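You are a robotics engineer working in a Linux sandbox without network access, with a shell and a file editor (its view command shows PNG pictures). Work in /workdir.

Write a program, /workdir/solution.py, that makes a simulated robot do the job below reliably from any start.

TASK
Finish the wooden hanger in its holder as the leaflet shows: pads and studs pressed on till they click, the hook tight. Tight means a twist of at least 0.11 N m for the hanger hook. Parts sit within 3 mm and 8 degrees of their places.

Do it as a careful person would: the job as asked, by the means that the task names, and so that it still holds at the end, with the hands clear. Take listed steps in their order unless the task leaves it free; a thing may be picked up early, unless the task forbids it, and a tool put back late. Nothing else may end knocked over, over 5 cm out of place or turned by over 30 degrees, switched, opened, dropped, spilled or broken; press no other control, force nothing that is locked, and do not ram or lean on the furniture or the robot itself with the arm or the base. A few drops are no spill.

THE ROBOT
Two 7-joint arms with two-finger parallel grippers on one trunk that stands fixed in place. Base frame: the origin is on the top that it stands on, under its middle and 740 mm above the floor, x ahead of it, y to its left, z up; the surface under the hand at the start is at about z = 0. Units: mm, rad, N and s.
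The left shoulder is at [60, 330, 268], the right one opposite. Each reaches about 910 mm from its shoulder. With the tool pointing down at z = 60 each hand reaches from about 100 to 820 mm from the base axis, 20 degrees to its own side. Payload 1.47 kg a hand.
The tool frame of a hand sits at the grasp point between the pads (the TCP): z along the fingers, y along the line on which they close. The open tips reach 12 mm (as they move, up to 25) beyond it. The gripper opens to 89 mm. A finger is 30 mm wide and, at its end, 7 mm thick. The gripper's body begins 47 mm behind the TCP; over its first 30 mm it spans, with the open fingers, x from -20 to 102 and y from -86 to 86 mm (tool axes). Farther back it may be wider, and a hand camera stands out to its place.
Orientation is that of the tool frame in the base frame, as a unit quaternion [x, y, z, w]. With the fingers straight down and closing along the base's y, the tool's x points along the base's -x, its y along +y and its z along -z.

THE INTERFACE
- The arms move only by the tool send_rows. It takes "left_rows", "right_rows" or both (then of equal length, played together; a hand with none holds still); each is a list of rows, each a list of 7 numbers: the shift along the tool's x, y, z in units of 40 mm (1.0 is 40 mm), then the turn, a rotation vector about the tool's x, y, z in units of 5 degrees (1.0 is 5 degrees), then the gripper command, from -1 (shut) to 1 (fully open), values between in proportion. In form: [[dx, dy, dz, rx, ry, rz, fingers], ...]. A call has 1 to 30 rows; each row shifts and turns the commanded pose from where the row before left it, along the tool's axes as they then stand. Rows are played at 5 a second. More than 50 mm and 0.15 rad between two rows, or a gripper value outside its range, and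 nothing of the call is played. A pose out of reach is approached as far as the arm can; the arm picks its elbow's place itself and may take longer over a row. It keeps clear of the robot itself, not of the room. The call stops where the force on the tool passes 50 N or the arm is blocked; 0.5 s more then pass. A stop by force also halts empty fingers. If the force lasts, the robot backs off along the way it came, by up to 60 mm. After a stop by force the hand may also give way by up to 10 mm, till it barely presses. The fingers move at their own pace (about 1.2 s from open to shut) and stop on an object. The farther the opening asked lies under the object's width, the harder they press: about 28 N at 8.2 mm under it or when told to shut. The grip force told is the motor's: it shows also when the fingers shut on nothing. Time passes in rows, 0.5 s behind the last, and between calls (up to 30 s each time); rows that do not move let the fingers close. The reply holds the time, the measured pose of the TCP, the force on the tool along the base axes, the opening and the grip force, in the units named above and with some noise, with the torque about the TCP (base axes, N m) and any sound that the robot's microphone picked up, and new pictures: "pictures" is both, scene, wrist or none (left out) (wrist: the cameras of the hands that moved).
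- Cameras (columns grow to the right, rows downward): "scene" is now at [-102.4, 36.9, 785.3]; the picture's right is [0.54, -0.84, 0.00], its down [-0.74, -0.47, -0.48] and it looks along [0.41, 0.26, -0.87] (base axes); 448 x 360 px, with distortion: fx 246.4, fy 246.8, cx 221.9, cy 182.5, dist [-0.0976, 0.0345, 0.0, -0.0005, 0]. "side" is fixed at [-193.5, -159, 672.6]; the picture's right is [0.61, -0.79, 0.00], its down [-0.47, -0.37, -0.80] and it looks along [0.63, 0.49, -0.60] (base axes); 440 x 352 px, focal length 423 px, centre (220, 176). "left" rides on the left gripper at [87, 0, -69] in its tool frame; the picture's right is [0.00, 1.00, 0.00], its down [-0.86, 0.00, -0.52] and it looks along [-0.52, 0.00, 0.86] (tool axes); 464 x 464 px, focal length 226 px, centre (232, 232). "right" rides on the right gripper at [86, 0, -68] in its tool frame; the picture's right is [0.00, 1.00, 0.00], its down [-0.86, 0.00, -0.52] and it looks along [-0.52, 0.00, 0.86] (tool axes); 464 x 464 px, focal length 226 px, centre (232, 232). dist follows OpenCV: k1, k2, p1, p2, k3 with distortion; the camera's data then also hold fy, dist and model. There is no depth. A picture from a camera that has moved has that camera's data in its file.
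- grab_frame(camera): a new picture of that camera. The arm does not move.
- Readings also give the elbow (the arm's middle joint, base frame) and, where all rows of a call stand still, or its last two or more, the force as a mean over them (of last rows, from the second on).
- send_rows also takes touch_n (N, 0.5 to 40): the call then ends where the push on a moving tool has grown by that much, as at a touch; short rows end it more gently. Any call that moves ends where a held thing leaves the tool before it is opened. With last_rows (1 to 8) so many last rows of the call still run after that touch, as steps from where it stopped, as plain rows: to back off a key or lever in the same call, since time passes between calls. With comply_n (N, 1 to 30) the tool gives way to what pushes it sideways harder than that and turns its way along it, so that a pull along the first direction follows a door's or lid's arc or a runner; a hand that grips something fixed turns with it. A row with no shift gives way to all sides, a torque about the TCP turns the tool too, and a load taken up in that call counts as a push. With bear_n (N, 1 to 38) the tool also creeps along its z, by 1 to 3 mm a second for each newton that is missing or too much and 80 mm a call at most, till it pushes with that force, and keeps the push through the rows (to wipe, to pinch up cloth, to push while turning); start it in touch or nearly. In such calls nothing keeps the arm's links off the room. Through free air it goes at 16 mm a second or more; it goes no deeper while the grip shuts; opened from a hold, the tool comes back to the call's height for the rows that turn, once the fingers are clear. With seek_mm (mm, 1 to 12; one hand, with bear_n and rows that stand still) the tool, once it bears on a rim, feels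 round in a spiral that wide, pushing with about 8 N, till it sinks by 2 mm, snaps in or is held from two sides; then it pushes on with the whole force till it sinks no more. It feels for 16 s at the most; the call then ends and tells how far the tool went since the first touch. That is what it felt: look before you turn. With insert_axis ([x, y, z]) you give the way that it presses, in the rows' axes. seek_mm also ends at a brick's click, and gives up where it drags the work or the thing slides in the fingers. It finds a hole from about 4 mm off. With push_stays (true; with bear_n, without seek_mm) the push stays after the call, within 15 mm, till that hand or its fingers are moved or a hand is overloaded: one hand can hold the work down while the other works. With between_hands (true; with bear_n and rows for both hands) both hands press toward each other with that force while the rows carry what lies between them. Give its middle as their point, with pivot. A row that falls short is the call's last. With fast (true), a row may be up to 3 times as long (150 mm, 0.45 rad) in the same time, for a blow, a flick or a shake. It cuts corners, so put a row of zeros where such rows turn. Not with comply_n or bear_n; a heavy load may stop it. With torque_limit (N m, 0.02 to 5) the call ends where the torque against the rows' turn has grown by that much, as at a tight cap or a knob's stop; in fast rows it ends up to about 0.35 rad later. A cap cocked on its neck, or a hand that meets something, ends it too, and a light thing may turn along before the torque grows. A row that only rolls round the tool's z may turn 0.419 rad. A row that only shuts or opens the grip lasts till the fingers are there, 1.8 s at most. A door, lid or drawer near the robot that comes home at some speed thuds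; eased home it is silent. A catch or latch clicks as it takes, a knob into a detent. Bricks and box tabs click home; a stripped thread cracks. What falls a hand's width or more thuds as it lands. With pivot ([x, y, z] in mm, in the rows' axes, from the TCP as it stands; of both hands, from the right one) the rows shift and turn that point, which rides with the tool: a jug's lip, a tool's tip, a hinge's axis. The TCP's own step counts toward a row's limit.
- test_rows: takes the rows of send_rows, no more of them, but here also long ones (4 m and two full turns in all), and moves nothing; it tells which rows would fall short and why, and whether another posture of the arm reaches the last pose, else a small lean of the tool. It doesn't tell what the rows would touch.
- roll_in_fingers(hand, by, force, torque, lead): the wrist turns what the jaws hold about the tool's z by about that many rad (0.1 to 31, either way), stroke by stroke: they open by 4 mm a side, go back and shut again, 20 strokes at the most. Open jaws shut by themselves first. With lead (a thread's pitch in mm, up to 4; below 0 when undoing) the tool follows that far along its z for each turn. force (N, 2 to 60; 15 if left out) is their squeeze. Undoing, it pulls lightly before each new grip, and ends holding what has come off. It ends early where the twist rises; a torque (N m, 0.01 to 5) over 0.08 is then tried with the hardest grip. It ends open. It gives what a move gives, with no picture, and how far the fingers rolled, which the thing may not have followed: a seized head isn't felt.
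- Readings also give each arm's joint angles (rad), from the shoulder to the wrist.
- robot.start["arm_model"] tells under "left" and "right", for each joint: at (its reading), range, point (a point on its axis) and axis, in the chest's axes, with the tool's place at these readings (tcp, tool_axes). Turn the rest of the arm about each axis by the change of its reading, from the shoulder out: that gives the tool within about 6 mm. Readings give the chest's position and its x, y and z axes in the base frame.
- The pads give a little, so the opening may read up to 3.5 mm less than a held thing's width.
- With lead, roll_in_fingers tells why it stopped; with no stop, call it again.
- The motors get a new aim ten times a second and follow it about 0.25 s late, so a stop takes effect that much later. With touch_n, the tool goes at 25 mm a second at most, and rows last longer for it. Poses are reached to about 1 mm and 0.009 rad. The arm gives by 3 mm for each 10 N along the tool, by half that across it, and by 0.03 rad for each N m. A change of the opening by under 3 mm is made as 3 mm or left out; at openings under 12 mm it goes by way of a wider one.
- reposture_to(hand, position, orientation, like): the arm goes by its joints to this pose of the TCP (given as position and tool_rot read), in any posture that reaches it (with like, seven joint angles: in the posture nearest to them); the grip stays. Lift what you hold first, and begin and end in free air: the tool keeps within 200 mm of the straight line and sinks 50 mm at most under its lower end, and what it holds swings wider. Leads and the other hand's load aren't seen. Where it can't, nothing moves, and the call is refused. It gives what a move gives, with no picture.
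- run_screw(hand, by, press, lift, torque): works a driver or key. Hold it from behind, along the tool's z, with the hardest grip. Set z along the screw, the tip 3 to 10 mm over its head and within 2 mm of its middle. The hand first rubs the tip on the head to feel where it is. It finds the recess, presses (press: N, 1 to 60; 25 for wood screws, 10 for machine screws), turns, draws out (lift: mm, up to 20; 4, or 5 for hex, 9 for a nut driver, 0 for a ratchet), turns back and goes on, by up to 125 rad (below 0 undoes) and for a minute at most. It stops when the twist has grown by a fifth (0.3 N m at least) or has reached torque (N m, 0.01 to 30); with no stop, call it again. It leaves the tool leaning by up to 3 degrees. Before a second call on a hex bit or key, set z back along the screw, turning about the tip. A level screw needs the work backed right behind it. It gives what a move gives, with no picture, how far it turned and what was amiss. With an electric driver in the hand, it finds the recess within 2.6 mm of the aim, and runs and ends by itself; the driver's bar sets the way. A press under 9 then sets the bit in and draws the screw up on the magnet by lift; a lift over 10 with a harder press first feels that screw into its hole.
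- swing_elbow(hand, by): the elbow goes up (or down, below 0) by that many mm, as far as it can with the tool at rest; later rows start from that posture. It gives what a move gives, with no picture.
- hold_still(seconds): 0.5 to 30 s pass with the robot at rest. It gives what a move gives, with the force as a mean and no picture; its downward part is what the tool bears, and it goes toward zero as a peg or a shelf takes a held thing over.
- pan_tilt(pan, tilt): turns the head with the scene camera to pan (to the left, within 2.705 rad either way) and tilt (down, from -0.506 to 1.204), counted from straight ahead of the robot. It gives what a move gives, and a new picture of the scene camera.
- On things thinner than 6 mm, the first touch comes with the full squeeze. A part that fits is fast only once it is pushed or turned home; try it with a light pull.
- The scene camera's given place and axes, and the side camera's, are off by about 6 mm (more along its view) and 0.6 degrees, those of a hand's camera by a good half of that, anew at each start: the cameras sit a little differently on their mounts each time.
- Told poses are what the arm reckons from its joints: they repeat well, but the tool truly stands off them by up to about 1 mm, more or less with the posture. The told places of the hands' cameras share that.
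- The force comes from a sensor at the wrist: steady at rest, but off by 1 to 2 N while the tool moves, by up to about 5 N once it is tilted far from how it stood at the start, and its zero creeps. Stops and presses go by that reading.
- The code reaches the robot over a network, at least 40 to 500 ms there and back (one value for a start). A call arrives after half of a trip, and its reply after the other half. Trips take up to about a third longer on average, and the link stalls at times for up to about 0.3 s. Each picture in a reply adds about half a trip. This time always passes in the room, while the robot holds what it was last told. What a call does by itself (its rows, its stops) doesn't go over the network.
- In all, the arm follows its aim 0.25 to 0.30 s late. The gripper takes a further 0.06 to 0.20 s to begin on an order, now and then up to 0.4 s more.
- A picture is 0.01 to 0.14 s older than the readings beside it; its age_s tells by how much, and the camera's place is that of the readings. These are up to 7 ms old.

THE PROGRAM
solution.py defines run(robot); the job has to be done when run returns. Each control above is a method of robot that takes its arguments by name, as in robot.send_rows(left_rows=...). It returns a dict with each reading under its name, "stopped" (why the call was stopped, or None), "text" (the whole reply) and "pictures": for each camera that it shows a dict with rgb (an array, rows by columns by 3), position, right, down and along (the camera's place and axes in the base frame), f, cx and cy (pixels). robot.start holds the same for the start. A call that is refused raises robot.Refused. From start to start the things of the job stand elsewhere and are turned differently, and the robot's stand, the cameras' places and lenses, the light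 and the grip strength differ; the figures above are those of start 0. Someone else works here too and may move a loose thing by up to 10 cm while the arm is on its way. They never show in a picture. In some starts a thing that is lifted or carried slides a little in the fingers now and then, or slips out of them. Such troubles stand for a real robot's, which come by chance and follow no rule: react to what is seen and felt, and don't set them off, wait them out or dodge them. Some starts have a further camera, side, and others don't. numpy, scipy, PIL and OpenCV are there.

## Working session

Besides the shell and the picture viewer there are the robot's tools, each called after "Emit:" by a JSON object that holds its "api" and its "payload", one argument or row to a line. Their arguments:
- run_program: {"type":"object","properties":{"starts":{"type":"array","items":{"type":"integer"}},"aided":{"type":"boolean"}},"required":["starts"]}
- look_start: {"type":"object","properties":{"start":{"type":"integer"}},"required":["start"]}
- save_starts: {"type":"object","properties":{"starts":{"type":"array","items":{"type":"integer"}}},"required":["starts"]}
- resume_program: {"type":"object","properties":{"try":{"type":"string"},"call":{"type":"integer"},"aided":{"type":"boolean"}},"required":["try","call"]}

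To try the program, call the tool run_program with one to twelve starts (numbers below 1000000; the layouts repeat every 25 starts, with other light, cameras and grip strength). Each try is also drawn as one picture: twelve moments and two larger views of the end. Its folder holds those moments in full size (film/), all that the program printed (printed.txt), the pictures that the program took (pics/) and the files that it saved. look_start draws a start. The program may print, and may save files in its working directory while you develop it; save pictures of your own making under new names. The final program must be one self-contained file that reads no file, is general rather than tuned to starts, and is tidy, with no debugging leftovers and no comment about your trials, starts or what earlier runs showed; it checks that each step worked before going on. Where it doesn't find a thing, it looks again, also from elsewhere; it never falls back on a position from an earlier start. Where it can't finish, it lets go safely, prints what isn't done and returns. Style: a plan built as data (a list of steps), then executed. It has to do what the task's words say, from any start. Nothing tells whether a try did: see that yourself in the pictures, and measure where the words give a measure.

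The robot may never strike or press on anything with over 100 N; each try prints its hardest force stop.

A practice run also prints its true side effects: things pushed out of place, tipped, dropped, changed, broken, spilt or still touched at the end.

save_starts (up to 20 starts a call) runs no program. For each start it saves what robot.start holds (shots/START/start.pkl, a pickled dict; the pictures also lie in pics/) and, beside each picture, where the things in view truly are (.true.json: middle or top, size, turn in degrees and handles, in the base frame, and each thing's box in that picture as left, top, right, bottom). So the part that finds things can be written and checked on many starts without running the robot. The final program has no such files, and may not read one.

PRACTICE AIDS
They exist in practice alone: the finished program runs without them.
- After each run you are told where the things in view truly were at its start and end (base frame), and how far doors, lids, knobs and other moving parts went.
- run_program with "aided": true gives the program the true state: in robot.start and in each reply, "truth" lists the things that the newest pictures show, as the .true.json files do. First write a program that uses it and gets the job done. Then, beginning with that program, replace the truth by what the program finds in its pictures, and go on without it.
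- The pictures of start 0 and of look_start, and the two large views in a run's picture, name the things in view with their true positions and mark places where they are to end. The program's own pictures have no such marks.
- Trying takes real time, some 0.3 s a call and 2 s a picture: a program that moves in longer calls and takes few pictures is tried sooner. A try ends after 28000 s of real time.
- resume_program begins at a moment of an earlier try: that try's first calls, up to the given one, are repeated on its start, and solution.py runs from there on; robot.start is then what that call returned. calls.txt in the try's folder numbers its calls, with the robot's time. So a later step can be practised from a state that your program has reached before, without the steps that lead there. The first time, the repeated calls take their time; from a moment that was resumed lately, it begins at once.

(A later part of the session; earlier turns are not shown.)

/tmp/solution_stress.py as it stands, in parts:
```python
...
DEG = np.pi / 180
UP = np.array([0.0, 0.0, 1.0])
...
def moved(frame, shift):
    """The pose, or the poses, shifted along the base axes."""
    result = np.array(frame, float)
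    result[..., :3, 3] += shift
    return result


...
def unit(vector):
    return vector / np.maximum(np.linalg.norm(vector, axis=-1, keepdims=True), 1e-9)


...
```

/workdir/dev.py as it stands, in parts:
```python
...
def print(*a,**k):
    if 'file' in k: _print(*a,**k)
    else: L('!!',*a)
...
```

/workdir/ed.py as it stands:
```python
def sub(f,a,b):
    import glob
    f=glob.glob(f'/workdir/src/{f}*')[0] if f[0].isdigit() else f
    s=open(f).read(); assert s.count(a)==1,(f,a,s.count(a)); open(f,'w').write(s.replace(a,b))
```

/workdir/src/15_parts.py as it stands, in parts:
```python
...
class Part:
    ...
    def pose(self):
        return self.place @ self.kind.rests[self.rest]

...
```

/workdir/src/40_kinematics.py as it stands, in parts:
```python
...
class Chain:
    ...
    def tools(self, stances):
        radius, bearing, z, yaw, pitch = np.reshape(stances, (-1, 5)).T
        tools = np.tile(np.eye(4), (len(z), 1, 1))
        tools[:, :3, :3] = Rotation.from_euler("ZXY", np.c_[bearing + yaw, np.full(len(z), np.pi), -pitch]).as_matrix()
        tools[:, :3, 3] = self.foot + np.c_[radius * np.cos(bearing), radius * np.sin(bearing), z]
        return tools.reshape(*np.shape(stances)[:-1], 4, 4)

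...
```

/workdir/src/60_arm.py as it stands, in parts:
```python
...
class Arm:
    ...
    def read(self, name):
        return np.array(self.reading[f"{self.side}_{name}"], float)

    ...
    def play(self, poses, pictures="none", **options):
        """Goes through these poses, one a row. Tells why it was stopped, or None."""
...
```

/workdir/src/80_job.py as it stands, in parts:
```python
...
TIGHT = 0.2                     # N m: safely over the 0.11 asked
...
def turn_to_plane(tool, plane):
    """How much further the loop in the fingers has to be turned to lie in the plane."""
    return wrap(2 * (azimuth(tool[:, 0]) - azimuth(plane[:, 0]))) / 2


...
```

```bash
cd /workdir && cat src/30_world.py src/60_arm.py; cat build.sh; cat ed.py; cat sm.py
```

```text
# ---------------------------------------------------------------- what is known of the table

CELL = 5.0
GRID = np.stack(np.meshgrid(np.arange(-250, 800, CELL), np.arange(-400, 950, CELL), [0.0], indexing="ij"), -1)[:, :, 0]
UNSEEN_HEIGHT = 280.0


def on_grid(values, points):
    """Looks up a map over the table at these points."""
    cells = np.rint((points[..., :2] - GRID[0, 0, :2]) / CELL)
    cells = np.clip(cells, 0, np.array(values.shape) - 1).astype(int)
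    return values[cells[..., 0], cells[..., 1]]


class World:
    """At first only the table round the arm's foot is known, and the hands have to keep high."""

    def __init__(self, foot, other_foot, mast):
        places = pose(foot), pose(other_foot), flat_pose(*mast[:2], 0)
        self.robot_solids = sum(map(placed, (FOOT, FOOT, MAST), places), [])
        self.robot_berth = sum(map(placed, (FOOT_BERTH, FOOT_BERTH, MAST_BERTH), places), [])
        self.foot = foot
        self.hanger = None
        self.hanger_solids, self.leaflet_solids, self.kept_out = [], [], []
        self.parts = []
        self.table = (np.linalg.norm(GRID - foot, axis=2) < 300) & (GRID[..., 0] > foot[0])
        self.heights = np.full(GRID.shape[:2], UNSEEN_HEIGHT)

    def set_hanger(self, frame):
        self.hanger = frame
        self.hanger_solids = [grounded(apply(frame, solid.corners)) for solid in HANGER]

    def set_leaflet(self, frame):
        self.leaflet_solids = [grounded(apply(frame, corners_of(LEAFLET)))]
        self.kept_out = placed(BEHIND_LEAFLET, frame)

    def set_table(self, table):
        """Where no bare table was seen, something is taken to stand."""
        self.table = table
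        self.heights = np.clip(3 * (CELL * ndimage.distance_transform_edt(~table) - 12), 0, UNSEEN_HEIGHT)

    def missing(self, kind):
        return kind.count - sum(part.kind is kind for part in self.parts)

    def off_hanger(self, points):
        """How far these points are from the hanger in its holder."""
        return np.min([solid.distance(points) for solid in self.hanger_solids], axis=0)

    def lets_rest(self, part, slack):
        """Whether something bears the part, and it is sunk neither into the hanger nor into the table."""
        gap = self.off_hanger(part.corners + 3 * UP).min()
        borne = gap < slack if "propped" in part.rest else not part.raised or self.off_hanger(part.place[:3, 3]) < slack
        sunk = any(on_grid(self.table, apply(part.pose, [solid.middle]))[0] for solid in part.kind.overhang(part.rest))
        return borne and not sunk and gap > -slack

    def screens(self):
        """The large things that hide parts."""
        return self.robot_solids + self.hanger_solids + self.leaflet_solids

    def obstacles(self, without=()):
        parts = [grounded(part.corners) for part in self.parts if part not in without]
        return self.hanger_solids + self.leaflet_solids + self.kept_out + parts

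    def clearance(self, points, radii, solids, most=10.0):
        """The gaps, up to most, from each row of balls to each of these solids and, last, to the ground."""
        radii = np.broadcast_to(radii, points.shape[:2])
        gaps = np.full((len(points), len(solids) + 1), most)
        gaps[:, -1] = np.minimum(most, 4 * (points[..., 2] - radii + 5 - on_grid(self.heights, points)).min(1))
        low, high = (points - radii[..., None]).min(1), (points + radii[..., None]).max(1)
        for solid, gap in zip(solids, gaps.T):
            rows = np.flatnonzero((np.maximum(low - solid.middle, solid.middle - high) < solid.half + most).all(1))
            near = np.nonzero((np.abs(points[rows] - solid.middle) - solid.half).max(2) < radii[rows] + most)
            near = rows[near[0]], near[1]
            np.minimum.at(gap, near[0], solid.distance(points[near]) - radii[near])
        return gaps

    def free_spots(self, part):
        """Points on the bare table with room round them for this part and the fingers."""
        room = 35 + part.kind.height / 2
        inside = CELL * ndimage.distance_transform_edt(self.table) > room + 15
        spots = GRID[::7, ::7][inside[::7, ::7]]
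        gaps = np.min([solid.distance(spots) for solid in self.obstacles([part]) + self.robot_solids], axis=0)
        return spots[gaps > room]


# ---------------------------------------------------------------- driving an arm

class NoWay(Trouble):
    """No clear way leads to a pose."""


class Arm:
    def __init__(self, robot, side):
        self.robot, self.side, self.reading = robot, side, robot.start
        chest = pose(robot.start["chest position"])
        chest[:3, :3] = np.array(robot.start["chest axes"]).T
        self.chain = Chain(robot.start["arm_model"][side], chest)
        self.aim = self.tool                # the commanded pose
        self.asked = self.opening           # the commanded opening
        self.held = 0.0                     # the width of what the fingers hold
        self.clicks = 0                     # how many were heard
        self.guard = {}                     # once the arm has met something unforeseen, it travels by touch

    def read(self, name):
        return np.array(self.reading[f"{self.side}_{name}"], float)

    @property
    def tool(self):
        return pose(self.read("position"), Rotation.from_quat(self.read("tool_rot")).as_rotvec())

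    @property
    def opening(self):
        return float(self.read("opening"))

    def rows(self, poses):
        rows = []
        for first, second in zip([self.aim, *poses], poses):
            shift, turn = (inverse(first) @ second)[:3, 3] / 40, turn_between(first, second) / (5 * DEG)
            rows.append(np.round([*shift, *turn, np.clip(self.asked / 44.4 - 1, -1, 1)], 7).tolist())
        return {f"{self.side}_rows": rows}

    def play(self, poses, pictures="none", **options):
        """Goes through these poses, one a row. Tells why it was stopped, or None."""
        for k in range(0, len(poses), 30):
            some = list(poses[k:k + 30])
            self.reading = self.robot.send_rows(**self.rows(some), pictures=pictures, **options)
            self.clicks += any(sound in str(self.reading.get("heard")) for sound in ("snap", "click"))
            stopped = self.reading["stopped"]
            self.aim = self.tool if stopped or "bear_n" in options else some[-1]
            if stopped:
                break
        if self.held and "left the tool" in str(stopped):
            self.rest(4)
        if self.held and self.opening < self.held / 2:
            self.held = 0.0
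            raise Trouble("the part slipped out of the fingers")
        return stopped

    def rest(self, rows=2, **options):
        return self.play([self.aim] * rows, **options)

    def settle(self):
        """In free air the tool stands where it is commanded; presses and stops leave that unknown."""
        tool = self.tool
        if np.linalg.norm(tool[:3, 3] - self.aim[:3, 3]) > 1.3 or np.linalg.norm(turn_between(tool, self.aim)) > 0.012:
            self.aim = tool

    def line(self, goal, step=15.0, **options):
        """Goes straight to the goal."""
        shift, turn = goal[:3, 3] - self.aim[:3, 3], turn_between(self.aim, goal)
        count = int(max(np.linalg.norm(shift) / step, np.linalg.norm(turn) / 0.12)) + 1
        poses = [moved(self.aim, share * shift) @ pose(turn=share * turn) for share in np.arange(1, count + 1) / count]
        return self.play(poses + [goal], **options)

    def glide(self, goal, step=15.0):
        """Goes straight to a goal in free air, and makes sure that it got there."""
        for _ in range(3):
            stopped = self.line(goal, step)
            self.settle()
            if np.allclose(self.aim, goal) or "passed its limit" in str(stopped):
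                return

    def lift(self, height):
        self.glide(self.chain.tools(self.chain.stances(self.chain.above(self.tool, height))), step=10)

    def fingers(self, opening):
        self.asked, self.held = opening, 0.0
        self.rest(3)

    def press(self, forces):
        """Pushes straight down from a touch, with one force after the other, until something clicks.

        The arm bends sideways under the load, so the aim leans against that.
        """
        touch, clicks = self.tool, self.clicks
        lean, depth, push = -0.5 * heading(self.chain.stances(touch)[1]), 0.0, 0.0
        for force in forces:
            depth += 0.3 * max(force - push, 0)
            self.play([moved(touch, depth * (lean - UP))] * 3, touch_n=float(np.clip(46 - push, 2, 40)))
            push = self.read("wrist_force")[2]
            if self.clicks > clicks or self.tool[2, 3] < touch[2, 3] - 8:
                break
            lean -= ((self.tool - touch)[:3, 3] - 0.15 * self.read("wrist_force")) * (1, 1, 0) / (depth + 2)
        self.line(moved(touch, 4 * UP), step=5)

    def travel(self, goal, space, cover=None, hover=0.0):
        """Goes by a clear way to a pose, or to where it can sink to it by hover."""
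        cover = hand_balls(max(self.opening, self.asked)) if cover is None else cover
        self.raise_elbow()
        wound_up = np.abs(self.read("joint angles")[[0, 2]]).max() > 2.6 and not self.held
        if not wound_up and self.follow(goal, space, cover, hover):
            return
        ways_up = self.chain.high_above(self.aim), moved(self.aim, (SAFE_HEIGHT + 70 - self.aim[2, 3]) * UP)
        if any(self.follow(high, space, cover) for high in ways_up):
            self.reposture(self.chain.high_above(goal))
        if not self.follow(goal, space, cover, hover):
            self.chain.missed.append(goal)
            raise NoWay("no clear way for the arm")

    def reaches(self, poses, objection="fall short"):
        """Whether the robot's own test of these poses passes without that objection."""
        outline = poses[:-1][::-(len(poses) // 29 + 1)][::-1] + poses[-1:]
        return objection not in self.robot.test_rows(**self.rows(outline))["text"]

    def admits(self, pick, opening):
        """Whether the robot lets its hand come so near itself. It tests with the fingers as they stand."""
        if not 0 <= self.asked - opening < 5:
            self.fingers(opening)
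        chain = self.chain
        way = np.array([self.aim, chain.high_above(self.aim), chain.high_above(pick), chain.above(pick, HOVER)])
        return self.reaches([*chain.between(chain.stances(way)), pick], objection="the robot's body")

    def follow(self, goal, space, cover, hover=0.0):
        """Like travel, but without a change of posture; tells whether there was a way."""
        over = self.chain.above(goal, hover)
        for poses in itertools.islice(space.routes(self.aim, self.read("joint angles"), goal, cover, hover), 8):
            if self.reaches([*poses, goal]):
                stopped = self.drive([*poses[:-1], over])
                if stopped or np.linalg.norm(self.tool[:3, 3] - over[:3, 3]) > 8:
                    self.chain.missed.append(goal)
                    self.back_out(poses)
                    raise Trouble(f"the arm did not get there ({stopped})")
                if not np.allclose(self.aim, over):
                    self.glide(over)
                return not hover or self.reaches([goal])
        return False

    def drive(self, poses):
        """Plays a way through free air. Where the hand pitches much, it pauses now and then to raise the elbow."""
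        count = 7 if np.ptp(self.chain.stances(np.array(poses))[:, 4]) > 40 * DEG else len(poses)
        for k in range(0, len(poses), count):
            some = poses[k:k + count]
            stopped = self.play(some + some[-1:], **self.guard)
            self.settle()
            if stopped:
                return stopped
            self.raise_elbow()
        return None

    def back_out(self, poses):
        """Goes a few rows back along a way on which the arm got stuck."""
        self.guard = {"touch_n": 12}
        reached = np.linalg.norm((poses - self.tool) * (100, 100, 100, 1), axis=(1, 2)).argmin()
        for earlier in poses[:reached][:-4:-1]:
            self.line(earlier)

    def raise_elbow(self):
        """Rows let the elbow wander sideways; this brings it back up."""
        angles, reached = self.chain.postures(self.aim[None])
        elbow = self.chain.forward(angles)[1][0, 3]
        if reached[0] and np.linalg.norm(elbow - self.read("elbow")) > 60 and elbow[2] > self.read("elbow")[2] + 3:
            try:
                self.reading = self.robot.swing_elbow(hand=self.side, by=float(elbow[2] - self.read("elbow")[2]))
            except self.robot.Refused:
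                return
            self.settle()

    def reposture(self, goal, twist=0.0):
        """Goes to the elbow-up posture for this pose, with the shoulder twisted that far to the left."""
        like = self.chain.postures(goal[None])[0][0] + (-twist, 0, twist, 0, 0, 0, 0)
        try:
            self.reading = self.robot.reposture_to(hand=self.side, position=goal[:3, 3].tolist(), like=like.tolist(),
                                                   orientation=Rotation.from_matrix(goal[:3, :3]).as_quat().tolist())
        except self.robot.Refused:
            return
        self.aim = goal
        self.settle()

#!/bin/bash
cd /workdir; if [ "$1" = final ]; then cat src/*.py > solution.py; elif [ "$1" = stress ]; then cat src/*.py dev.py stress.py > solution.py; else cat src/*.py dev.py > solution.py; fi; python3 solution.py
def sub(f,a,b):
    import glob
    f=glob.glob(f'/workdir/src/{f}*')[0] if f[0].isdigit() else f
    s=open(f).read(); assert s.count(a)==1,(f,a,s.count(a)); open(f,'w').write(s.replace(a,b))
import sys,glob,re
for d in sorted(glob.glob(f'/workdir/runs/{sys.argv[1]}*'),key=lambda d:int(d.split('start')[1])):
    o=[]
    for l in open(d+'/log.txt'):
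        w=l.split() or ['']; v=re.findall(r'\[([^\]]*)\]',l)
        if l.startswith('parts'): o.append('<'+' '.join(x.strip(';')[2:] for x in re.findall(r'0\.\d\d;',l))+'>')
        elif l.startswith('t='): o.append('|'+('R' if w[1]=='right' else '')+w[2][0]+w[3][:2])
        elif l.startswith(' see'):
            if 'False' in l: o.append('x')
            elif '?' in l: o.append('?')
        elif l.startswith('!!'): o.append('!'+l.split(':')[-1].strip()[4:32].replace(' ','_'))
        elif 'FORCESTOP' in l: o.append('FORCESTOP')
        elif w[0].startswith('bear'): o.append('s('+','.join(v[0].split())+')')
        elif 'snap' in w: o.append('c'+v[1].split()[2].split('.')[0])
        elif w[0]=='TIGHT': o.append(' '.join(w))
        elif w[0] in('REACH','veto','elbow','short','reposture','cpu','Traceback'): o.append(' '.join(w[:2]))
        elif w[0].startswith('torq') and 'torque' not in l: o.append('F('+','.join(v[1].split())+')')
    t=' '.join(o).replace(' |','|').replace('part_slipped_out_of_the_fing','SLIP').replace('reposture left','rp')
    if len(sys.argv)>2:
        t=re.sub(r'<[\d ]*>','<>',t); t=re.sub(r'_is_not_where\w*','?',t); t=re.sub(r'!d_no_\w*','!NO',t); t=re.sub(r'_does_not_lie\w*','~',t); t=re.sub(r' [sF]\([^)]*\)| rp','',t); t=t.replace(' x','x').replace(' ?','?').replace('!he_hanger_is_finished.','OK')
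    print(d.split('start')[1]+':',t)
```

```bash
cd /workdir && python3 - <<'E'
from ed import sub
sub('40','''        """The poses that much higher; near the arm's foot also farther out, to keep the wrist off the shoulder."""
        outward = (tools[..., :3, 3] - self.foot) * (1, 1, 0)
        slant = np.clip((145 - np.linalg.norm(outward, axis=-1, keepdims=True)) / 60, 0, 0.5)
        return moved(tools, height * (UP + slant * unit(outward)))
''','''        """The poses that much higher.

        Near the arm's foot they also lie farther out, in the fingers' plane, to keep the wrist off the shoulder.
        """
        outward, edgeways = (tools[..., :3, 3] - self.foot) * (1, 1, 0), unit(np.cross(tools[..., :3, 1], UP))
        slant = np.clip((145 - np.linalg.norm(outward, axis=-1)) / 60, 0, 0.5) * (unit(outward) * edgeways).sum(-1)
        return moved(tools, height * (UP + slant[..., None] * edgeways))
''')
E
tail -40 runs/044_start72/log.txt | cut -c1-220; echo; tail -22 runs/044_start71/log.txt | cut -c1-220; cat dev.py
```

```text
    bear8 seek4 [0.1 0.7 0.8] F [-0.1  0.2  0.6] o 35.9   it sank and bea 
    top 1.0
    touc25.9 [398.6 491.8  92.1] F [-3.3 -4.8 24. ] o 0.0 snap  
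 see [35, 36] True pad upright [190.5 264.7 126.4] 0.91  ([193.0, 265.0, 15.0], -53.0, 0)
t=490.0 left SHIFT pad r152b-28z33y-26p27 w 36 54 -> r281b-39z33y-21p27 [275. 160. 120.]
 see [35, 36, 37] True pad upright [190.7 265.9 127. ] 0.93  ([193.0, 265.0, 15.0], -53.0, 0)
 see [38, 39] True pad upright [274.8 158.8 119.8] 0.92  ([277.0, 158.0, 15.0], -60.0, 0)
t=534.0 left FIT pad r275b-39z32y-22p-0 w 36 56 -> r337b-15z70y-78p-0 [386.  244.9  86.9]
 see [38, 39, 40] True pad upright [275.3 159.2 120. ] 0.93  ([277.0, 158.0, 15.0], -60.0, 0)
  held 41 [386.4 244.4 124.5] 35.9 ([386.0, 243.0, 108.0], -93.0, 0)
    touc2.5 [0.5 0.5 8.2] F [ 0.2 -0.1  0.3] o 35.9   
    bear8 seek4 [-2.2  1.   0.5] F [0.  0.1 0.8] o 35.9   it sank and bea 
    top 1.2
    touc34.5 [385.5 244.8  92. ] F [-1.1 -0.3 17.3] o 0.0 snap  
 see [42, 43] True size ring upright [246.5 579.6   4.4] 0.73  ([247.0, 579.0, 8.0], -135.0, 0)
t=599.3 left FIT size ring r312b53z28y-64p-0 w 22 42 -> r335b7z138y-100p-0 [392.7 368.7 -78.1]
 see [42, 43, 44] True size ring upright [246.5 579.5  -6.1] 0.77  ([247.0, 579.0, 8.0], -135.0, 0)
  held 45 [391.8 369.2 193.4] 21.6 ([392.0, 369.0, 175.0], 143.0, 0)
    touc2.5 [-0.4  0.3 -1.2] F [ 0.1 -0.4  0. ] o 21.6   
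    touc2.5 [-0.5  0.8 -1.2] F [ 0.1 -0.5  0.2] o 21.6   
    top 0.3
    top 0.3
 see [46, 47] True hook lying right [330.9 354.6 -81. ] 0.71  ([331.0, 355.0, 7.0], -170.0, 97)
t=659.7 left SHIFT hook r259b12z25y-138p-0 w 12 30 -> r376b-45z25y30p-0 [345.  90.  30.]
 see [46, 47, 48] True hook lying right [330.7 355.8 -82.1] 0.7  ([331.0, 355.0, 7.0], -170.0, 97)
 see [49, 50] True hook lying right [344.   90.8  35.2] 0.6  ([344.0, 91.0, 7.0], -55.0, 97)
t=722.7 left TURN hook r374b-39z26y74p-63 w 16 38 -> r352b-41z28y71p34 [310.  90. -60.]
 see [49, 50, 51] True hook lying right [344.   90.8  34.6] 0.62  ([344.0, 91.0, 7.0], -55.0, 97)
 see [52, 53] True hook upright [311.1  90.3 -65. ] 0.81  ([312.0, 91.0, 41.0], -64.0, 0)
t=777.4 left FIT hook r347b-44z65y-21p-0 w 4 40 -> r335b7z191y-90p-0 [392.7 368.7 -83.1]
 see [52, 53, 54] True hook upright [311.4  90.4 -64.9] 0.83  ([312.0, 91.0, 41.0], -64.0, 0)
  held 55 [392.3 368.4 245. ] 4.0 ([393.0, 368.0, 222.0], -84.0, 1)
    touc2.5 [ 0.2  0.6 11.2] F [ 0.1 -0.4  0.2] o 4.0   
    bear5 seek4 [-1.3  0.7  3.5] F [ 0.1 -0.3  0.3] o 4.0   it sank and bea 
    touc2.5 [-1.2  1.8  3.4] F [ 0.  -0.3  0.1] o 4.0   
    touc2.5 [-1.3 -2.1  3.6] F [ 0.5 -0.4  0.1] o 4.0   
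    torq0.1 [-0.2 -0.2 -0.1] F [-0.1 -0.7  0.1] o 4.0   the torque grew 
    TIGHT True 0.26 -5.4
!! The hanger is finished.
cpu 184

    touc2.5 [ 0.4  0.3 -1.2] F [ 0.1 -0.3  0.9] o 21.6   
    touc2.5 [ 0.4  0.7 -1.2] F [ 0.  -0.1  1. ] o 21.6   
    top 0.3
    top 0.3
 see [58, 59] True hook lying right [224.  465.4  40.4] 0.72  ([223.0, 466.0, 7.0], -50.0, 97)
t=818.6 left SHIFT hook r249b40z28y1p8 w 22 40 -> r349b-38z28y83p8 [310.  90.  45.]
 see [58, 59, 60] True hook lying right [223.6 464.9  40. ] 0.62  ([223.0, 466.0, 7.0], -50.0, 97)
 see [61, 62] True hook lying right [307.6  89.8  42.9] 0.65  ([310.0, 91.0, 7.0], -47.0, 97)
t=875.2 left TURN hook r346b-42z26y85p-63 w 16 38 -> r352b-49z28y79p34 [275.  55. -60.]
 see [61, 62, 63] True hook lying right [308.5  90.5  42.4] 0.66  ([310.0, 91.0, 7.0], -47.0, 97)
 see [64, 65] True hook upright [275.5  56.1 -60.4] 0.82  ([276.0, 56.0, 41.0], -61.0, 0)
t=936.6 left FIT hook r349b-52z65y-9p-0 w 4 40 -> r291b-0z191y-76p-0 [350.7 329.5 -76.2]
 see [64, 65, 66] True hook upright [275.9  56.1 -60.4] 0.84  ([276.0, 56.0, 41.0], -61.0, 0)
  held 67 [351.2 329.3 244.4] 4.0 ([351.0, 329.0, 221.0], -76.0, 0)
    touc2.5 [-0.2  0.5  3.3] F [ 0.1 -0.1  0.8] o 4.0   
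    touc2.5 [-0.3  1.8  3.5] F [-0.6 -0.3  0.4] o 4.0   
    touc2.5 [ 0.2 -2.4  3.5] F [1.  0.1 0.4] o 4.0   
    torq0.1 [-0.3  0.3  2. ] F [-0.9 -2.   0.3] o 3.5   
    torq0.1 [-0.2 -0.7 -0.2] F [-0.3  0.9  0.5] o 4.0   the torque grew 
    TIGHT True 0.23 -0.6
!! The hanger is finished.
cpu 191


# ======================= development wrapper (not part of the final program)
import pickle,time,traceback
np.set_printoptions(suppress=True,linewidth=220,precision=1)
_log=[None]; _n=[0]; _job=[None]
def L(*a): print(*a,file=_log[0],flush=True)
_print=print
def print(*a,**k):
    if 'file' in k: _print(*a,**k)
    else: L('!!',*a)
def _fp(T): return np.r_[T[:2,3],azimuth(T[:,0])/DEG]
def _d(c,t): s=c.stances(t); return f'r{s[0]:.0f}b{s[1]/DEG:.0f}z{s[2]:.0f}y{s[3]/DEG:.0f}p{s[4]/DEG:.0f}'
def _wrap(cls,name,after=None,before=None):
    f=getattr(cls,name)
    def g(self,*a,**k):
        if before: before(self,*a,**k)
        r=f(self,*a,**k)
        if after: after(self,r,*a,**k)
        return r
    setattr(cls,name,g)
def _tr(arm,kind,near):
    T=[t for t in arm.reading.get('truth',[]) if t['name'].split()[-1]==kind.name.split()[-1]]
    t=min(T,key=lambda t:np.linalg.norm(t['centre']-near),default=None)
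    return (t['centre'],t['yaw'],t['tilt']) if t else ''
def _shot(self,view):
    j=_job[0]; w=self.world; ld=j.worker.load or j.helper.load; view.n=_n[0]
    pickle.dump(dict(self.arm.reading,mount=self.mount.copy(),hanger=w.hanger,table=np.packbits(w.table),leaf=[s.corners for s in w.leaflet_solids],parts=[(p.kind.name,p.rest,p.place,p.fitted) for p in w.parts],
        load=ld and (ld.part.kind.name,ld.part.rest,ld.grip.tool,ld.drop)),open(f'snap{_n[0]:03d}.pkl','wb')); _n[0]+=1
    if ld: L('  held',view.n,self.arm.tool[:3,3],self.arm.opening,_tr(self.arm,ld.part.kind,self.arm.tool[:3,3]))
_wrap(Eyes,'shoot',_shot)
_wrap(Eyes,'learn_table',lambda s,r:(L('hanger',_fp(s.world.hanger),[(t['centre'],t['yaw']) for t in s.arm.reading.get('truth',[]) if 'wooden' in t['name']],'mount',s.mount[:3,3],(turn_between(np.eye(4),s.mount)/DEG).round(2).tolist())))
_wrap(Eyes,'gather_parts',lambda s,r,v:L('parts',[x.n for x in v],*[f'{p.kind.name} {p.rest} {_fp(p.place).round()} {p.support:.2f};' for p in s.world.parts if not p.fitted]))
_wrap(Eyes,'find_again',lambda s,r,p,v,near=None:L(' see',[x.n for x in v],r,p.kind.name,p.rest,_fp(p.place),round(p.support,2),'?'*int(p.doubtful),_tr(s.arm,p.kind,p.middle)))
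_wrap(Eyes,'sighting',lambda s,r,p,v,near=None:r or len(v)>1 or near is None or L(' see',[v[0].n],'False blind',_tr(s.arm,p.kind,p.middle)))
_wrap(Hand,'approach',before=lambda s,m:L(f't={s.arm.reading["time_s"]}',s.arm.side,['FIT','TURN','SHIFT','OLL'][m.grip.purpose],m.part.kind.name,_d(s.arm.chain,m.pick),'w',m.grip.width,m.grip.opening,'->',_d(s.arm.chain,m.drop),_fp(m.target)))
def _played(s,r,poses,pictures='none',**o):
    R=s.reading; ld=_job[0].worker.load; fit=ld and ld.grip.purpose==FIT; touch='force on the tool changed' in str(r)
    if 'out of reach' in R['text']: L('   REACH',_d(s.chain,poses[-1]),s.read('joint angles'))
    if touch and (ld and not fit and abs((s.tool-ld.drop)[2,3])<2.5 or o.get('touch_n')==3): return
    if r or 'bear_n' in o or 'heard' in R or ('torque_limit' in o and np.linalg.norm(s.read('wrist_force'))>2):
        L('   ',*[k[:4]+str(round(v,1)) for k,v in o.items()],(s.tool-ld.drop)[:3,3]@_job[0].world.hanger[:3,:3] if ld else s.tool[:3,3],'F',s.read('wrist_force'),'o',s.opening,R.get('heard',''),'' if touch else str(r or '').split('):')[-1][:16],'FORCESTOP'*('passed its limit' in str(r)))
def _wrapf(name,after):
    f=globals()[name]
    def g(*a,**k):
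        r=f(*a,**k); after(r,*a,**k); return r
    globals()[name]=g
_wrapf('feel_top',lambda r,*a:L('    top',round(r,1)))
_wrapf('tighten',lambda r,arm,u,pl:L('    TIGHT',r,round(arm.read('ft_torque')[2]-u,3),round(turn_to_plane(arm.tool,pl)/DEG,1)))
_wrap(Arm,'play',_played)
def _reaches(s,r,poses,objection=None):
    if not r and not objection:
        o=poses[:-1][::-(len(poses) // 29 + 1)][::-1] + poses[-1:]; t=s.robot.test_rows(**s.rows(o))["text"]; t=t[t.index('(row ')+5:]
        L('  short',s.side,_d(s.chain,o[int(t.split(':')[0])-1]),'of',len(o),t[:90],'goal',_d(s.chain,o[-1]))
_wrap(Arm,'reaches',_reaches)
_wrap(Arm,'admits',lambda s,r,t,o:r or L('  veto',s.side,_d(s.chain,t),o))
def _re(s,r):
    sw=s.chain.elbow_swing(s.read('joint angles')[None])[0]/DEG
    if max(sw,s._sw)>55: L('  elbow',f'{s._sw:.0f}>{sw:.0f}',_d(s.chain,s.aim),s.reading[s.side+'_joint angles'])
_wrap(Arm,'raise_elbow',_re,lambda s:setattr(s,'_sw',s.chain.elbow_swing(s.read('joint angles')[None])[0]/DEG))
_wrap(Arm,'reposture',lambda s,r,g,twist=0:L('  reposture',s.side,r,_d(s.chain,g)))
_wrap(Hand,'carry',lambda s,r:s.eyes.shoot() if s.load.grip.purpose==FIT else None)
_wrap(Hand,'unload',before=lambda s:s.arm.held or L('  slip at',s.arm.tool[:3,3],_d(s.arm.chain,s.arm.tool)))
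_wrap(Job,'prepare',before=lambda s:_job.__setitem__(0,s))
_run=run
def run(robot):
    _log[0]=open('log.txt','w'); t=time.process_time()
    if 'scene' not in robot.start['pictures']:
        for c in('scene','left'): robot.start['pictures'].update(robot.grab_frame(camera=c)['pictures'])
        _job[0]=Job(robot)
        for _ in range(2):
            a=Arm(robot,'left'); s=a.chain.stances(a.tool); a.play(a.chain.between([s,s+(40,0,120,0,0)])); a.rest(2,pictures='both'); robot.start.update(a.reading)
    try: _run(robot)
    except Exception: L(traceback.format_exc()); raise
    L('cpu',round(time.process_time()-t))
```

```bash
cd /workdir && ls runs/044_start72 | grep -v snap; tail -22 runs/044_start72/calls.txt | cut -c1-260; grep -h TIGHT runs/04*/log.txt runs/03[3-9]*/log.txt | awk '{printf "%s/%s ", $3,$4}'
```

```text
calls.txt
film
film.png
log.txt
pics
printed.txt
solution.py
511 945.4 s send_rows
512 947.1 s send_rows
513 948.7 s send_rows
514 950.3 s send_rows
515 952.0 s send_rows
516 953.6 s send_rows
517 955.2 s send_rows
518 956.9 s send_rows
519 958.5 s send_rows
520 960.1 s send_rows
521 961.8 s send_rows
522 963.4 s send_rows
523 965.0 s send_rows
524 967.1 s send_rows
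525 968.0 s swing_elbow
526 968.1 s test_rows
527 969.2 s send_rows
528 970.1 s swing_elbow
529 970.2 s test_rows
530 977.0 s send_rows
531 978.8 s send_rows
532 979.9 s send_rows
0.24/-0.4 0.23/0.5 0.21/-1.4 0.22/-0.2 0.25/-0.4 0.24/-1.3 0.25/0.4 0.26/-0.5 0.23/-0.6 0.26/-5.4 0.21/0.1 0.27/-0.0 0.22/-0.6 0.22/-1.1 0.25/-2.7 0.22/-0.1 0.25/-0.4 0.23/0.1 0.24/-1.9 
```

```bash
cd /workdir && tail -50 runs/044_start72/calls.txt | head -32 | tr '\n' ';'; echo; tail -40 runs/044_start71/calls.txt | head -32| tr '\n' ';'; grep -l "TIGHT.*-2.7" runs/04*/log.txt runs/03*/log.txt
```

```text
483 876.2 s send_rows;484 877.5 s send_rows;485 882.7 s send_rows;486 885.0 s send_rows;487 888.6 s send_rows;488 889.7 s send_rows;489 892.0 s send_rows;490 893.2 s send_rows;491 898.0 s send_rows;492 900.0 s send_rows;493 903.7 s send_rows;494 904.7 s send_rows;495 905.7 s send_rows;496 908.0 s send_rows;497 909.2 s send_rows;498 913.6 s send_rows;499 915.6 s send_rows;500 919.3 s send_rows;501 920.3 s send_rows;502 921.4 s send_rows;503 923.7 s send_rows;504 924.9 s send_rows;505 929.8 s send_rows;506 931.8 s send_rows;507 935.5 s send_rows;508 936.5 s send_rows;509 938.7 s send_rows;510 940.0 s send_rows;511 945.4 s send_rows;512 947.1 s send_rows;513 948.7 s send_rows;514 950.3 s send_rows;
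563 1048.4 s send_rows;564 1050.8 s send_rows;565 1052.1 s send_rows;566 1056.6 s send_rows;567 1058.7 s send_rows;568 1062.5 s send_rows;569 1063.5 s send_rows;570 1065.9 s send_rows;571 1067.2 s send_rows;572 1071.7 s send_rows;573 1073.9 s send_rows;574 1077.6 s send_rows;575 1078.7 s send_rows;576 1081.0 s send_rows;577 1082.3 s send_rows;578 1086.8 s send_rows;579 1089.2 s send_rows;580 1092.9 s send_rows;581 1094.0 s send_rows;582 1095.2 s send_rows;583 1097.5 s send_rows;584 1099.0 s send_rows;585 1104.2 s send_rows;586 1105.9 s send_rows;587 1107.6 s send_rows;588 1109.4 s send_rows;589 1111.1 s send_rows;590 1112.8 s send_rows;591 1114.6 s send_rows;592 1116.3 s send_rows;593 1118.0 s send_rows;594 1119.7 s send_rows;runs/031_start25/log.txt
runs/034_start49/log.txt
```

```bash
cd /workdir; cat runs/044_start72/printed.txt | tail -5; grep -h TIGHT runs/0[12]*/log.txt runs/03[0-2]*/log.txt 2>/dev/null | awk '{printf "%s/%s ", $3,$4}'
```

```text
0.3/-5.9 0.25/-6.7 0.24/-4.4 0.21/-1.7 0.23/-4.7 0.22/0.4 0.22/-0.2 0.24/-0.3 0.2/-1.3 0.23/0.2 0.29/-1.0 0.34/-1.2 0.26/-3.0 0.25/0.2 0.26/0.4 0.22/-1.8 0.21/-0.3 0.22/-0.5 0.22/-1.1 0.21/0.4 0.21/-0.5 0.25/-0.2 0.21/-0.4 0.27/-0.2 0.2/-2.7 0.23/0.5 0.28/-2.1 0.2/-1.4 0.29/0.2 0.24/0.4 0.26/0.3 0.23/-0.3 0.22/-0.9 0.21/0.4 0.27/-1.1 0.23/-1.5 0.26/-0.4 0.2/-0.2 0.23/0.2 0.23/-1.5 0.24/-0.7 0.2/0.2 0.25/-1.4 0.2/0.1 0.24/-0.3 0.25/-0.5 
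```

```bash
cd /workdir && grep hanger runs/044_start72/log.txt | head -2 | cut -c1-200; cat > solution.py <<'E'
import numpy as np
from scipy.spatial.transform import Rotation
def run(robot):
    def yaw(r):
        x=Rotation.from_quat(r['left_tool_rot']).as_matrix()[:,0]; return np.degrees(np.arctan2(x[1],x[0]))
    def ttp(r): return (yaw(r)+93.1+90)%180-90
    r=robot.start
    print('start',ttp(r),r['left_ft_torque'],r['left_opening'])
    for _ in range(6):
        r=robot.send_rows(left_rows=[[0,0,0,0,0,0,-1]]*3); print('rest',round(ttp(r),1),r['left_ft_torque'],r['left_wrist_force'])
    a=(ttp(r)-22)%180
    n=int(a/10)+1
    r=robot.send_rows(left_rows=[[0,0,a/n/360/40,0,0,a/n/5,-1]]*n)
    for _ in range(22):
        r=robot.send_rows(left_rows=[[0,0,0,0,0,.3,-1]]+[[0,0,0,0,0,0,-1]]*4); o=[r['left_ft_torque'][2]]
        for _ in range(3):
            r=robot.send_rows(left_rows=[[0,0,0,0,0,0,-1]]*3); o.append(r['left_ft_torque'][2])
        h=robot.hold_still(seconds=2)
        print(round(ttp(r),1),o,h['left_ft_torque'],r['left_wrist_force'])
    print(h['text']); print(r['text'])
E
```

```text
hanger [392.7 368.7 -93.1] [([393.0, 369.0, 75.0], -93.0)] mount [ 3.1 -3.  -5.4] [0.08, 0.05, 0.2]
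!! The hanger is finished.
```

Emit:
{"api": "resume_program", "payload": {
  "try": "044_start72",
  "call": 509,
  "aided": true
}}

```text
start 72: the program ran to its end; ended at 1126 s after 117 calls; force stops 0; side effects: hg hook is still touched; picture: runs/045_start72/film.png
truly, at the start (base frame, mm): size ring middle [247.0, 579.0, 8.0], turned -135.0 degrees; shoulder pad middle [234.0, 418.0, 15.0], turned 120.0 degrees; strap stud middle [278.0, 312.0, 8.0], turned -36.0 degrees; shoulder pad middle [193.0, 265.0, 15.0], turned -53.0 degrees; strap stud middle [272.0, 152.0, 8.0], turned 36.0 degrees; hanger hook middle [331.0, 355.0, 7.0], turned -170.0 degrees; small blue t-shirt middle [376.0, -160.0, 24.0], its own corners (two of the hem, then the upper outer ends) [[360.0, -137.0, 2.0], [320.0, -90.0, 3.0], [341.0, -82.0, 4.0], [429.0, -207.0, 1.0]], the middle of its top edge [389.0, -41.0, 2.0], 26% lying open; hanger leaflet middle [569.0, 292.0, 133.0], turned -98.0 degrees; small wooden hanger middle [393.0, 369.0, 75.0], turned -93.0 degrees
truly, at the end (base frame, mm): size ring middle [393.0, 369.0, 118.0], turned 142.0 degrees; shoulder pad middle [400.0, 493.0, 53.0], turned 87.0 degrees; strap stud middle [397.0, 436.0, 91.0], turned 80.0 degrees; shoulder pad middle [385.0, 245.0, 53.0], turned -93.0 degrees; strap stud middle [389.0, 302.0, 91.0], turned -32.0 degrees; hanger hook middle [393.0, 369.0, 167.0], turned -102.0 degrees; small wooden hanger middle [393.0, 369.0, 75.0], turned -93.0 degrees; hanger leaflet middle [569.0, 292.0, 133.0], turned -98.0 degrees; folded orange t-shirt middle [331.0, -500.0, 30.0], turned -92.0 degrees; folded white t-shirt middle [337.0, -507.0, 10.0], turned -94.0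 degrees; small blue t-shirt middle [376.0, -160.0, 24.0], its own corners (two of the hem, then the upper outer ends) [[360.0, -137.0, 2.0], [320.0, -90.0, 3.0], [341.0, -82.0, 4.0], [429.0, -207.0, 1.0]], the middle of its top edge [389.0, -41.0, 2.0], 26% lying open
 0.1, 0.09] [0.0, 0.06, 0.04] [0.0, 0.1, 0.2]
4.4 [0.12, 0.15, 0.11, 0.13] [-0.03, 0.06, 0.08] [0.5, -0.4, 0.2]
2.9 [0.2, 0.14, 0.15, 0.12] [0.06, 0.04, 0.16] [0.1, -0.5, -0.1]
1.6 [0.2, 0.21, 0.19, 0.2] [0.05, 0.06, 0.15] [0.2, -0.3, 0.0]
-0.1 [0.26, 0.16, 0.23, 0.15] [0.0, 0.11, 0.2] [0.4, 0.0, -0.1]
-1.4 [0.21, 0.24, 0.18, 0.15] [0.08, 0.08, 0.18] [0.4, 0.0, 0.2]
-3.1 [0.22, 0.27, 0.28, 0.24] [-0.03, 0.04, 0.22] [0.5, -0.5, -0.1]
-4.3 [0.23, 0.21, 0.18, 0.2] [0.05, 0.03, 0.15] [0.5, -0.1, 0.2]
-6.1 [0.26, 0.25, 0.2, 0.23] [-0.05, 0.02, 0.16] [0.6, 0.0, 0.1]
-7.2 [0.31, 0.25, 0.23, 0.29] [0.03, -0.01, 0.19] [0.7, -0.1, 0.1]
-9.0 [0.32, 0.27, 0.24, 0.28] [0.09, 0.02, 0.24] [0.6, -0.1, 0.1]
-10.1 [0.37, 0.29, 0.29, 0.22] [0.06, 0.01, 0.26] [0.6, -0.3, -0.2]
time_s: 1125.7
left_position: [393.1, 369.1, 191.0]
left_tool_rot: [-0.621, 0.784, -0.003, 0.002]
left_wrist_force: [0.5, -0.1, -0.1]
left_mean force: [0.6, -0.03, -0.12]
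left_ft_torque: [0.06, 0.01, 0.26]
left_opening: 4.0
left_grasp_force: 25.4
left_joint angles: [0.103, -0.433, -0.208, 2.562, -0.101, 0.998, -1.836]
left_elbow: [-15.0, 349.0, 556.0]
right_position: [342.8, -432.5, 330.5]
right_tool_rot: [0.707, 0.708, 0.001, -0.001]
right_wrist_force: [0.7, 0.2, -0.3]
right_mean force: [0.72, 0.22, -0.26]
right_ft_torque: [-0.03, 0.1, -0.01]
right_opening: 88.8
right_grasp_force: 0.1
right_joint angles: [0.031, -0.637, -0.271, 2.286, -0.157, 1.477, -1.747]
right_elbow: [-72.9, -348.2, 534.0]
chest position: [-0.1, 0.1, 267.9]
chest axes: [[1.0, 0.0, 0.0], [0.0, 1.0, 0.0], [0.0, 0.0, 1.0]]
head pan, tilt: [0.604, 1.007]
time_s: 1123.1
left_position: [393.1, 369.1, 191.1]
left_tool_rot: [-0.621, 0.784, -0.003, 0.002]
left_wrist_force: [0.6, -0.3, -0.2]
left_mean force: [0.76, -0.07, -0.11]
left_ft_torque: [0.02, 0.04, 0.22]
left_opening: 4.0
left_grasp_force: 25.9
left_joint angles: [0.103, -0.433, -0.208, 2.564, -0.101, 0.998, -1.834]
left_elbow: [-15.0, 349.0, 556.0]
right_position: [342.8, -432.5, 330.5]
right_tool_rot: [0.707, 0.708, 0.001, -0.001]
right_wrist_force: [0.7, 0.5, -0.1]
right_mean force: [0.72, 0.22, -0.26]
right_ft_torque: [-0.07, 0.09, -0.01]
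right_opening: 88.8
right_grasp_force: 0.0
right_joint angles: [0.031, -0.637, -0.271, 2.286, -0.157, 1.477, -1.747]
right_elbow: [-72.9, -348.2, 534.0]
left joints allow a turn about the tool's z of: [2.094, -5.934]
chest position: [-0.1, 0.1, 267.9]
chest axes: [[1.0, 0.0, 0.0], [0.0, 1.0, 0.0], [0.0, 0.0, 1.0]]
head pan, tilt: [0.604, 1.007]
```

```bash
cd /workdir && head -30 runs/045_start72/printed.txt | cut -c1-120
```

```text
start -30.182025210836855 [0.04, 0.07, 0.01] 4.0
rest -30.2 [0.05, 0.07, 0.01] [0.1, -0.5, 0.2]
rest -30.2 [0.05, 0.08, 0.02] [0.2, -0.4, 0.2]
rest -30.2 [0.04, 0.07, 0.01] [0.1, -0.4, 0.4]
rest -30.2 [0.07, 0.04, 0.01] [-0.1, -0.4, 0.2]
rest -30.2 [0.05, 0.06, 0.01] [0.0, -0.3, 0.1]
rest -30.2 [0.06, 0.06, 0.02] [0.0, -0.3, 0.1]
20.6 [0.01, 0.01, 0.01, 0.02] [0.04, 0.03, 0.01] [0.1, -0.2, 0.2]
19.4 [0.0, 0.0, 0.01, 0.0] [0.03, 0.09, 0.0] [0.5, -0.1, 0.3]
18.0 [0.0, 0.0, 0.01, 0.01] [0.02, 0.06, 0.01] [0.6, -0.3, 0.3]
16.1 [0.03, 0.02, 0.02, 0.02] [0.03, 0.05, 0.01] [0.3, -0.2, 0.1]
14.5 [0.01, 0.0, 0.0, -0.01] [0.06, 0.01, 0.0] [0.3, -0.3, -0.1]
13.2 [0.03, 0.03, 0.03, 0.02] [0.11, 0.03, 0.03] [0.1, -0.3, 0.3]
11.6 [0.07, 0.06, 0.05, 0.06] [0.06, 0.04, 0.05] [0.3, -0.3, 0.1]
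10.2 [0.09, 0.08, 0.07, 0.05] [0.03, 0.06, 0.05] [0.4, -0.3, 0.0]
8.9 [0.08, 0.08, 0.07, 0.06] [0.04, 0.03, 0.04] [0.2, -0.2, -0.1]
7.6 [0.1, 0.1, 0.08, 0.07] [0.0, 0.04, 0.06] [0.0, -0.3, 0.1]
5.9 [0.17, 0.11, 0.1, 0.09] [0.0, 0.06, 0.04] [0.0, 0.1, 0.2]
4.4 [0.12, 0.15, 0.11, 0.13] [-0.03, 0.06, 0.08] [0.5, -0.4, 0.2]
2.9 [0.2, 0.14, 0.15, 0.12] [0.06, 0.04, 0.16] [0.1, -0.5, -0.1]
1.6 [0.2, 0.21, 0.19, 0.2] [0.05, 0.06, 0.15] [0.2, -0.3, 0.0]
-0.1 [0.26, 0.16, 0.23, 0.15] [0.0, 0.11, 0.2] [0.4, 0.0, -0.1]
-1.4 [0.21, 0.24, 0.18, 0.15] [0.08, 0.08, 0.18] [0.4, 0.0, 0.2]
-3.1 [0.22, 0.27, 0.28, 0.24] [-0.03, 0.04, 0.22] [0.5, -0.5, -0.1]
-4.3 [0.23, 0.21, 0.18, 0.2] [0.05, 0.03, 0.15] [0.5, -0.1, 0.2]
-6.1 [0.26, 0.25, 0.2, 0.23] [-0.05, 0.02, 0.16] [0.6, 0.0, 0.1]
-7.2 [0.31, 0.25, 0.23, 0.29] [0.03, -0.01, 0.19] [0.7, -0.1, 0.1]
-9.0 [0.32, 0.27, 0.24, 0.28] [0.09, 0.02, 0.24] [0.6, -0.1, 0.1]
-10.1 [0.37, 0.29, 0.29, 0.22] [0.06, 0.01, 0.26] [0.6, -0.3, -0.2]
time_s: 1125.7
```

```bash
cd /workdir && python3 - <<'E'
from ed import sub
sub('80','''TIGHT = 0.2                     # N m: safely over the 0.11 asked
''','''TIGHT, TIGHTEST = 0.15, 0.4     # N m: safely over the 0.11 asked, and where it is not turned any further
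''')
sub('80','''    for _ in range(14):
        arm.play([arm.aim @ pose(turn=(0, 0, 1.5 * DEG))] * 5)
        twist = arm.read("ft_torque")[2] - unloaded
        if twist >= (TIGHT if turn_to_plane(arm.tool, plane) < 0.5 * DEG else 2 * TIGHT):
''','''    readings = []
    for _ in range(14):
        arm.play([arm.aim @ pose(turn=(0, 0, 1.5 * DEG))] * 5)
        readings.append(arm.read("ft_torque")[2] - unloaded)
        twist = np.mean(readings[-3:])
        if twist >= (TIGHT if turn_to_plane(arm.tool, plane) < 0.5 * DEG else TIGHTEST):
''')
E
./build.sh; awk 'length>120' src/*.py; timeout 550 python3 plantest.py 9 10 2>&1 | tail -30 | cut -c1-200
```

```text
9 stud>275,90 T stud>310,160 T pad>310,195 pad(r119y31p27w42e0.3)>310,195 hook>310,160 T 8
10 stud(r151y17p15w28e0.0)>310,230 T stud>240,125 T pad(r117y-104p-52w36e0.1)>345,195 pad>-145,510 T hook>345,195 T 11
```

Emit:
{"api": "run_program", "payload": {
  "starts": [85,109],
  "aided": true
}}

```text
start 85: the program ran to its end; ended at 1108 s after 655 calls; force stops 0; side effects: none; picture: runs/046_start85/film.png
truly, at the start (base frame, mm): size ring middle [35.0, 553.0, 8.0], turned -137.0 degrees; shoulder pad middle [5.0, 470.0, 15.0], turned -92.0 degrees; strap stud middle [219.0, 350.0, 8.0], turned 42.0 degrees; shoulder pad middle [150.0, 399.0, 15.0], turned -57.0 degrees; strap stud middle [219.0, 202.0, 8.0], turned -154.0 degrees; hanger hook middle [100.0, 625.0, 2.0], turned 1.0 degrees; small blue t-shirt middle [388.0, -74.0, 24.0], its own corners (two of the hem, then the upper outer ends) [[365.0, -57.0, 2.0], [314.0, -25.0, 3.0], [331.0, -11.0, 4.0], [453.0, -103.0, 1.0]], the middle of its top edge [364.0, 43.0, 2.0], 26% lying open; small wooden hanger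 middle [245.0, 435.0, 75.0], turned -76.0 degrees
truly, at the end (base frame, mm): size ring middle [245.0, 435.0, 118.0], turned -125.0 degrees; shoulder pad middle [275.0, 315.0, 53.0], turned 104.0 degrees; strap stud middle [228.0, 500.0, 91.0], turned 156.0 degrees; shoulder pad middle [214.0, 555.0, 53.0], turned -76.0 degrees; strap stud middle [261.0, 370.0, 91.0], turned -119.0 degrees; hanger hook middle [245.0, 435.0, 167.0], turned -74.0 degrees; folded orange t-shirt middle [447.0, -412.0, 30.0], turned -74.0 degrees; folded white t-shirt middle [455.0, -417.0, 10.0], turned -77.0 degrees; cedar block middle [303.0, -670.0, 9.0], turned -84.0 degrees; wool soap middle [197.0, -698.0, 10.0], turned -70.0 degrees

start 109: the program ran to its end; ended at 1060 s after 591 calls; force stops 0; side effects: none; picture: runs/046_start109/film.png
truly, at the start (base frame, mm): size ring middle [252.0, 451.0, 8.0], turned 138.0 degrees; shoulder pad middle [227.0, 328.0, 15.0], turned 7.0 degrees; strap stud middle [201.0, 398.0, 8.0], turned -20.0 degrees; shoulder pad middle [149.0, 295.0, 15.0], turned -86.0 degrees; strap stud middle [236.0, 177.0, 8.0], turned -74.0 degrees; hanger hook middle [163.0, 548.0, 7.0], turned -129.0 degrees; folded orange t-shirt middle [384.0, -463.0, 30.0], turned -85.0 degrees; folded white t-shirt middle [391.0, -469.0, 10.0], turned -88.0 degrees; small blue t-shirt middle [391.0, -120.0, 24.0], its own corners (two of the hem, then the upper outer ends) [[373.0, -99.0, 2.0], [328.0, -57.0, 3.0], [349.0, -47.0, 4.0], [450.0, -161.0, 1.0]], the middle of its top edge [391.0, 0.0, 2.0], 26% lying open
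truly, at the end (base frame, mm): size ring middle [350.0, 407.0, 118.0], turned 174.0 degrees; shoulder pad middle [343.0, 532.0, 53.0], turned 93.0 degrees; strap stud middle [346.0, 475.0, 91.0], turned 38.0 degrees; shoulder pad middle [356.0, 284.0, 53.0], turned -87.0 degrees; strap stud middle [353.0, 341.0, 91.0], turned -11.0 degrees; hanger hook middle [350.0, 408.0, 167.0], turned -86.0 degrees; folded orange t-shirt middle [384.0, -463.0, 30.0], turned -85.0 degrees; folded white t-shirt middle [391.0, -469.0, 10.0], turned -88.0 degrees; cedar block middle [193.0, -689.0, 9.0], turned -95.0 degrees; small blue t-shirt middle [391.0, -120.0, 24.0], its own corners (two of the hem, then the upper outer ends) [[373.0, -99.0, 2.0], [328.0, -57.0, 3.0], [349.0, -47.0, 4.0], [450.0, -161.0, 1.0]], the middle of its top edge [391.0, 0.0, 2.0], 26% lying open
```

```bash
cd /workdir && python3 sm.py 046 | sed 's/ veto left/v/g; s/ short left/s/g'; cp -r src src_bak_046
```

```text
85: <94 93 79 92 91 85>|Sst|Tst|Fst s(0.2,-0.3,0.4) c23|Sst|Tst|Fst c23vvvvvvvvvvvvvvvvvvvvvvvvvvvvvvvvvvvvvvvvvvvvvvvvvvvvvvv|Spa|Fpa s(1.6,0.2,0.4) c27s|Spa|Fpa s(-1.3,-0.8,0.2) c17|Fsi s(0.6,1.1,-1.4)|Sho|Tho|Fho s(1.8,0.2,3.1) F(0.5,-3.2,0.6) TIGHT True 0.21 0.2 !he_hanger_is_finished. cpu 226
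109: <94 93 83 92 90 80>|Sst|Tst|Fst s(1.1,-1.5,0.8) c29|Sst|Tst|Fst s(0.1,0.5,1.1) c24|Spa|Fpa s(1.5,-1.1,1.) c22|Spa !fingers_closed_to_0.0_mm_on_ x x|Spa|Fpa c16|Fsi s(-0.8,1.4,0.2)|Sho|Tho|Fho TIGHT True 0.21 0.1 !he_hanger_is_finished. cpu 258
```

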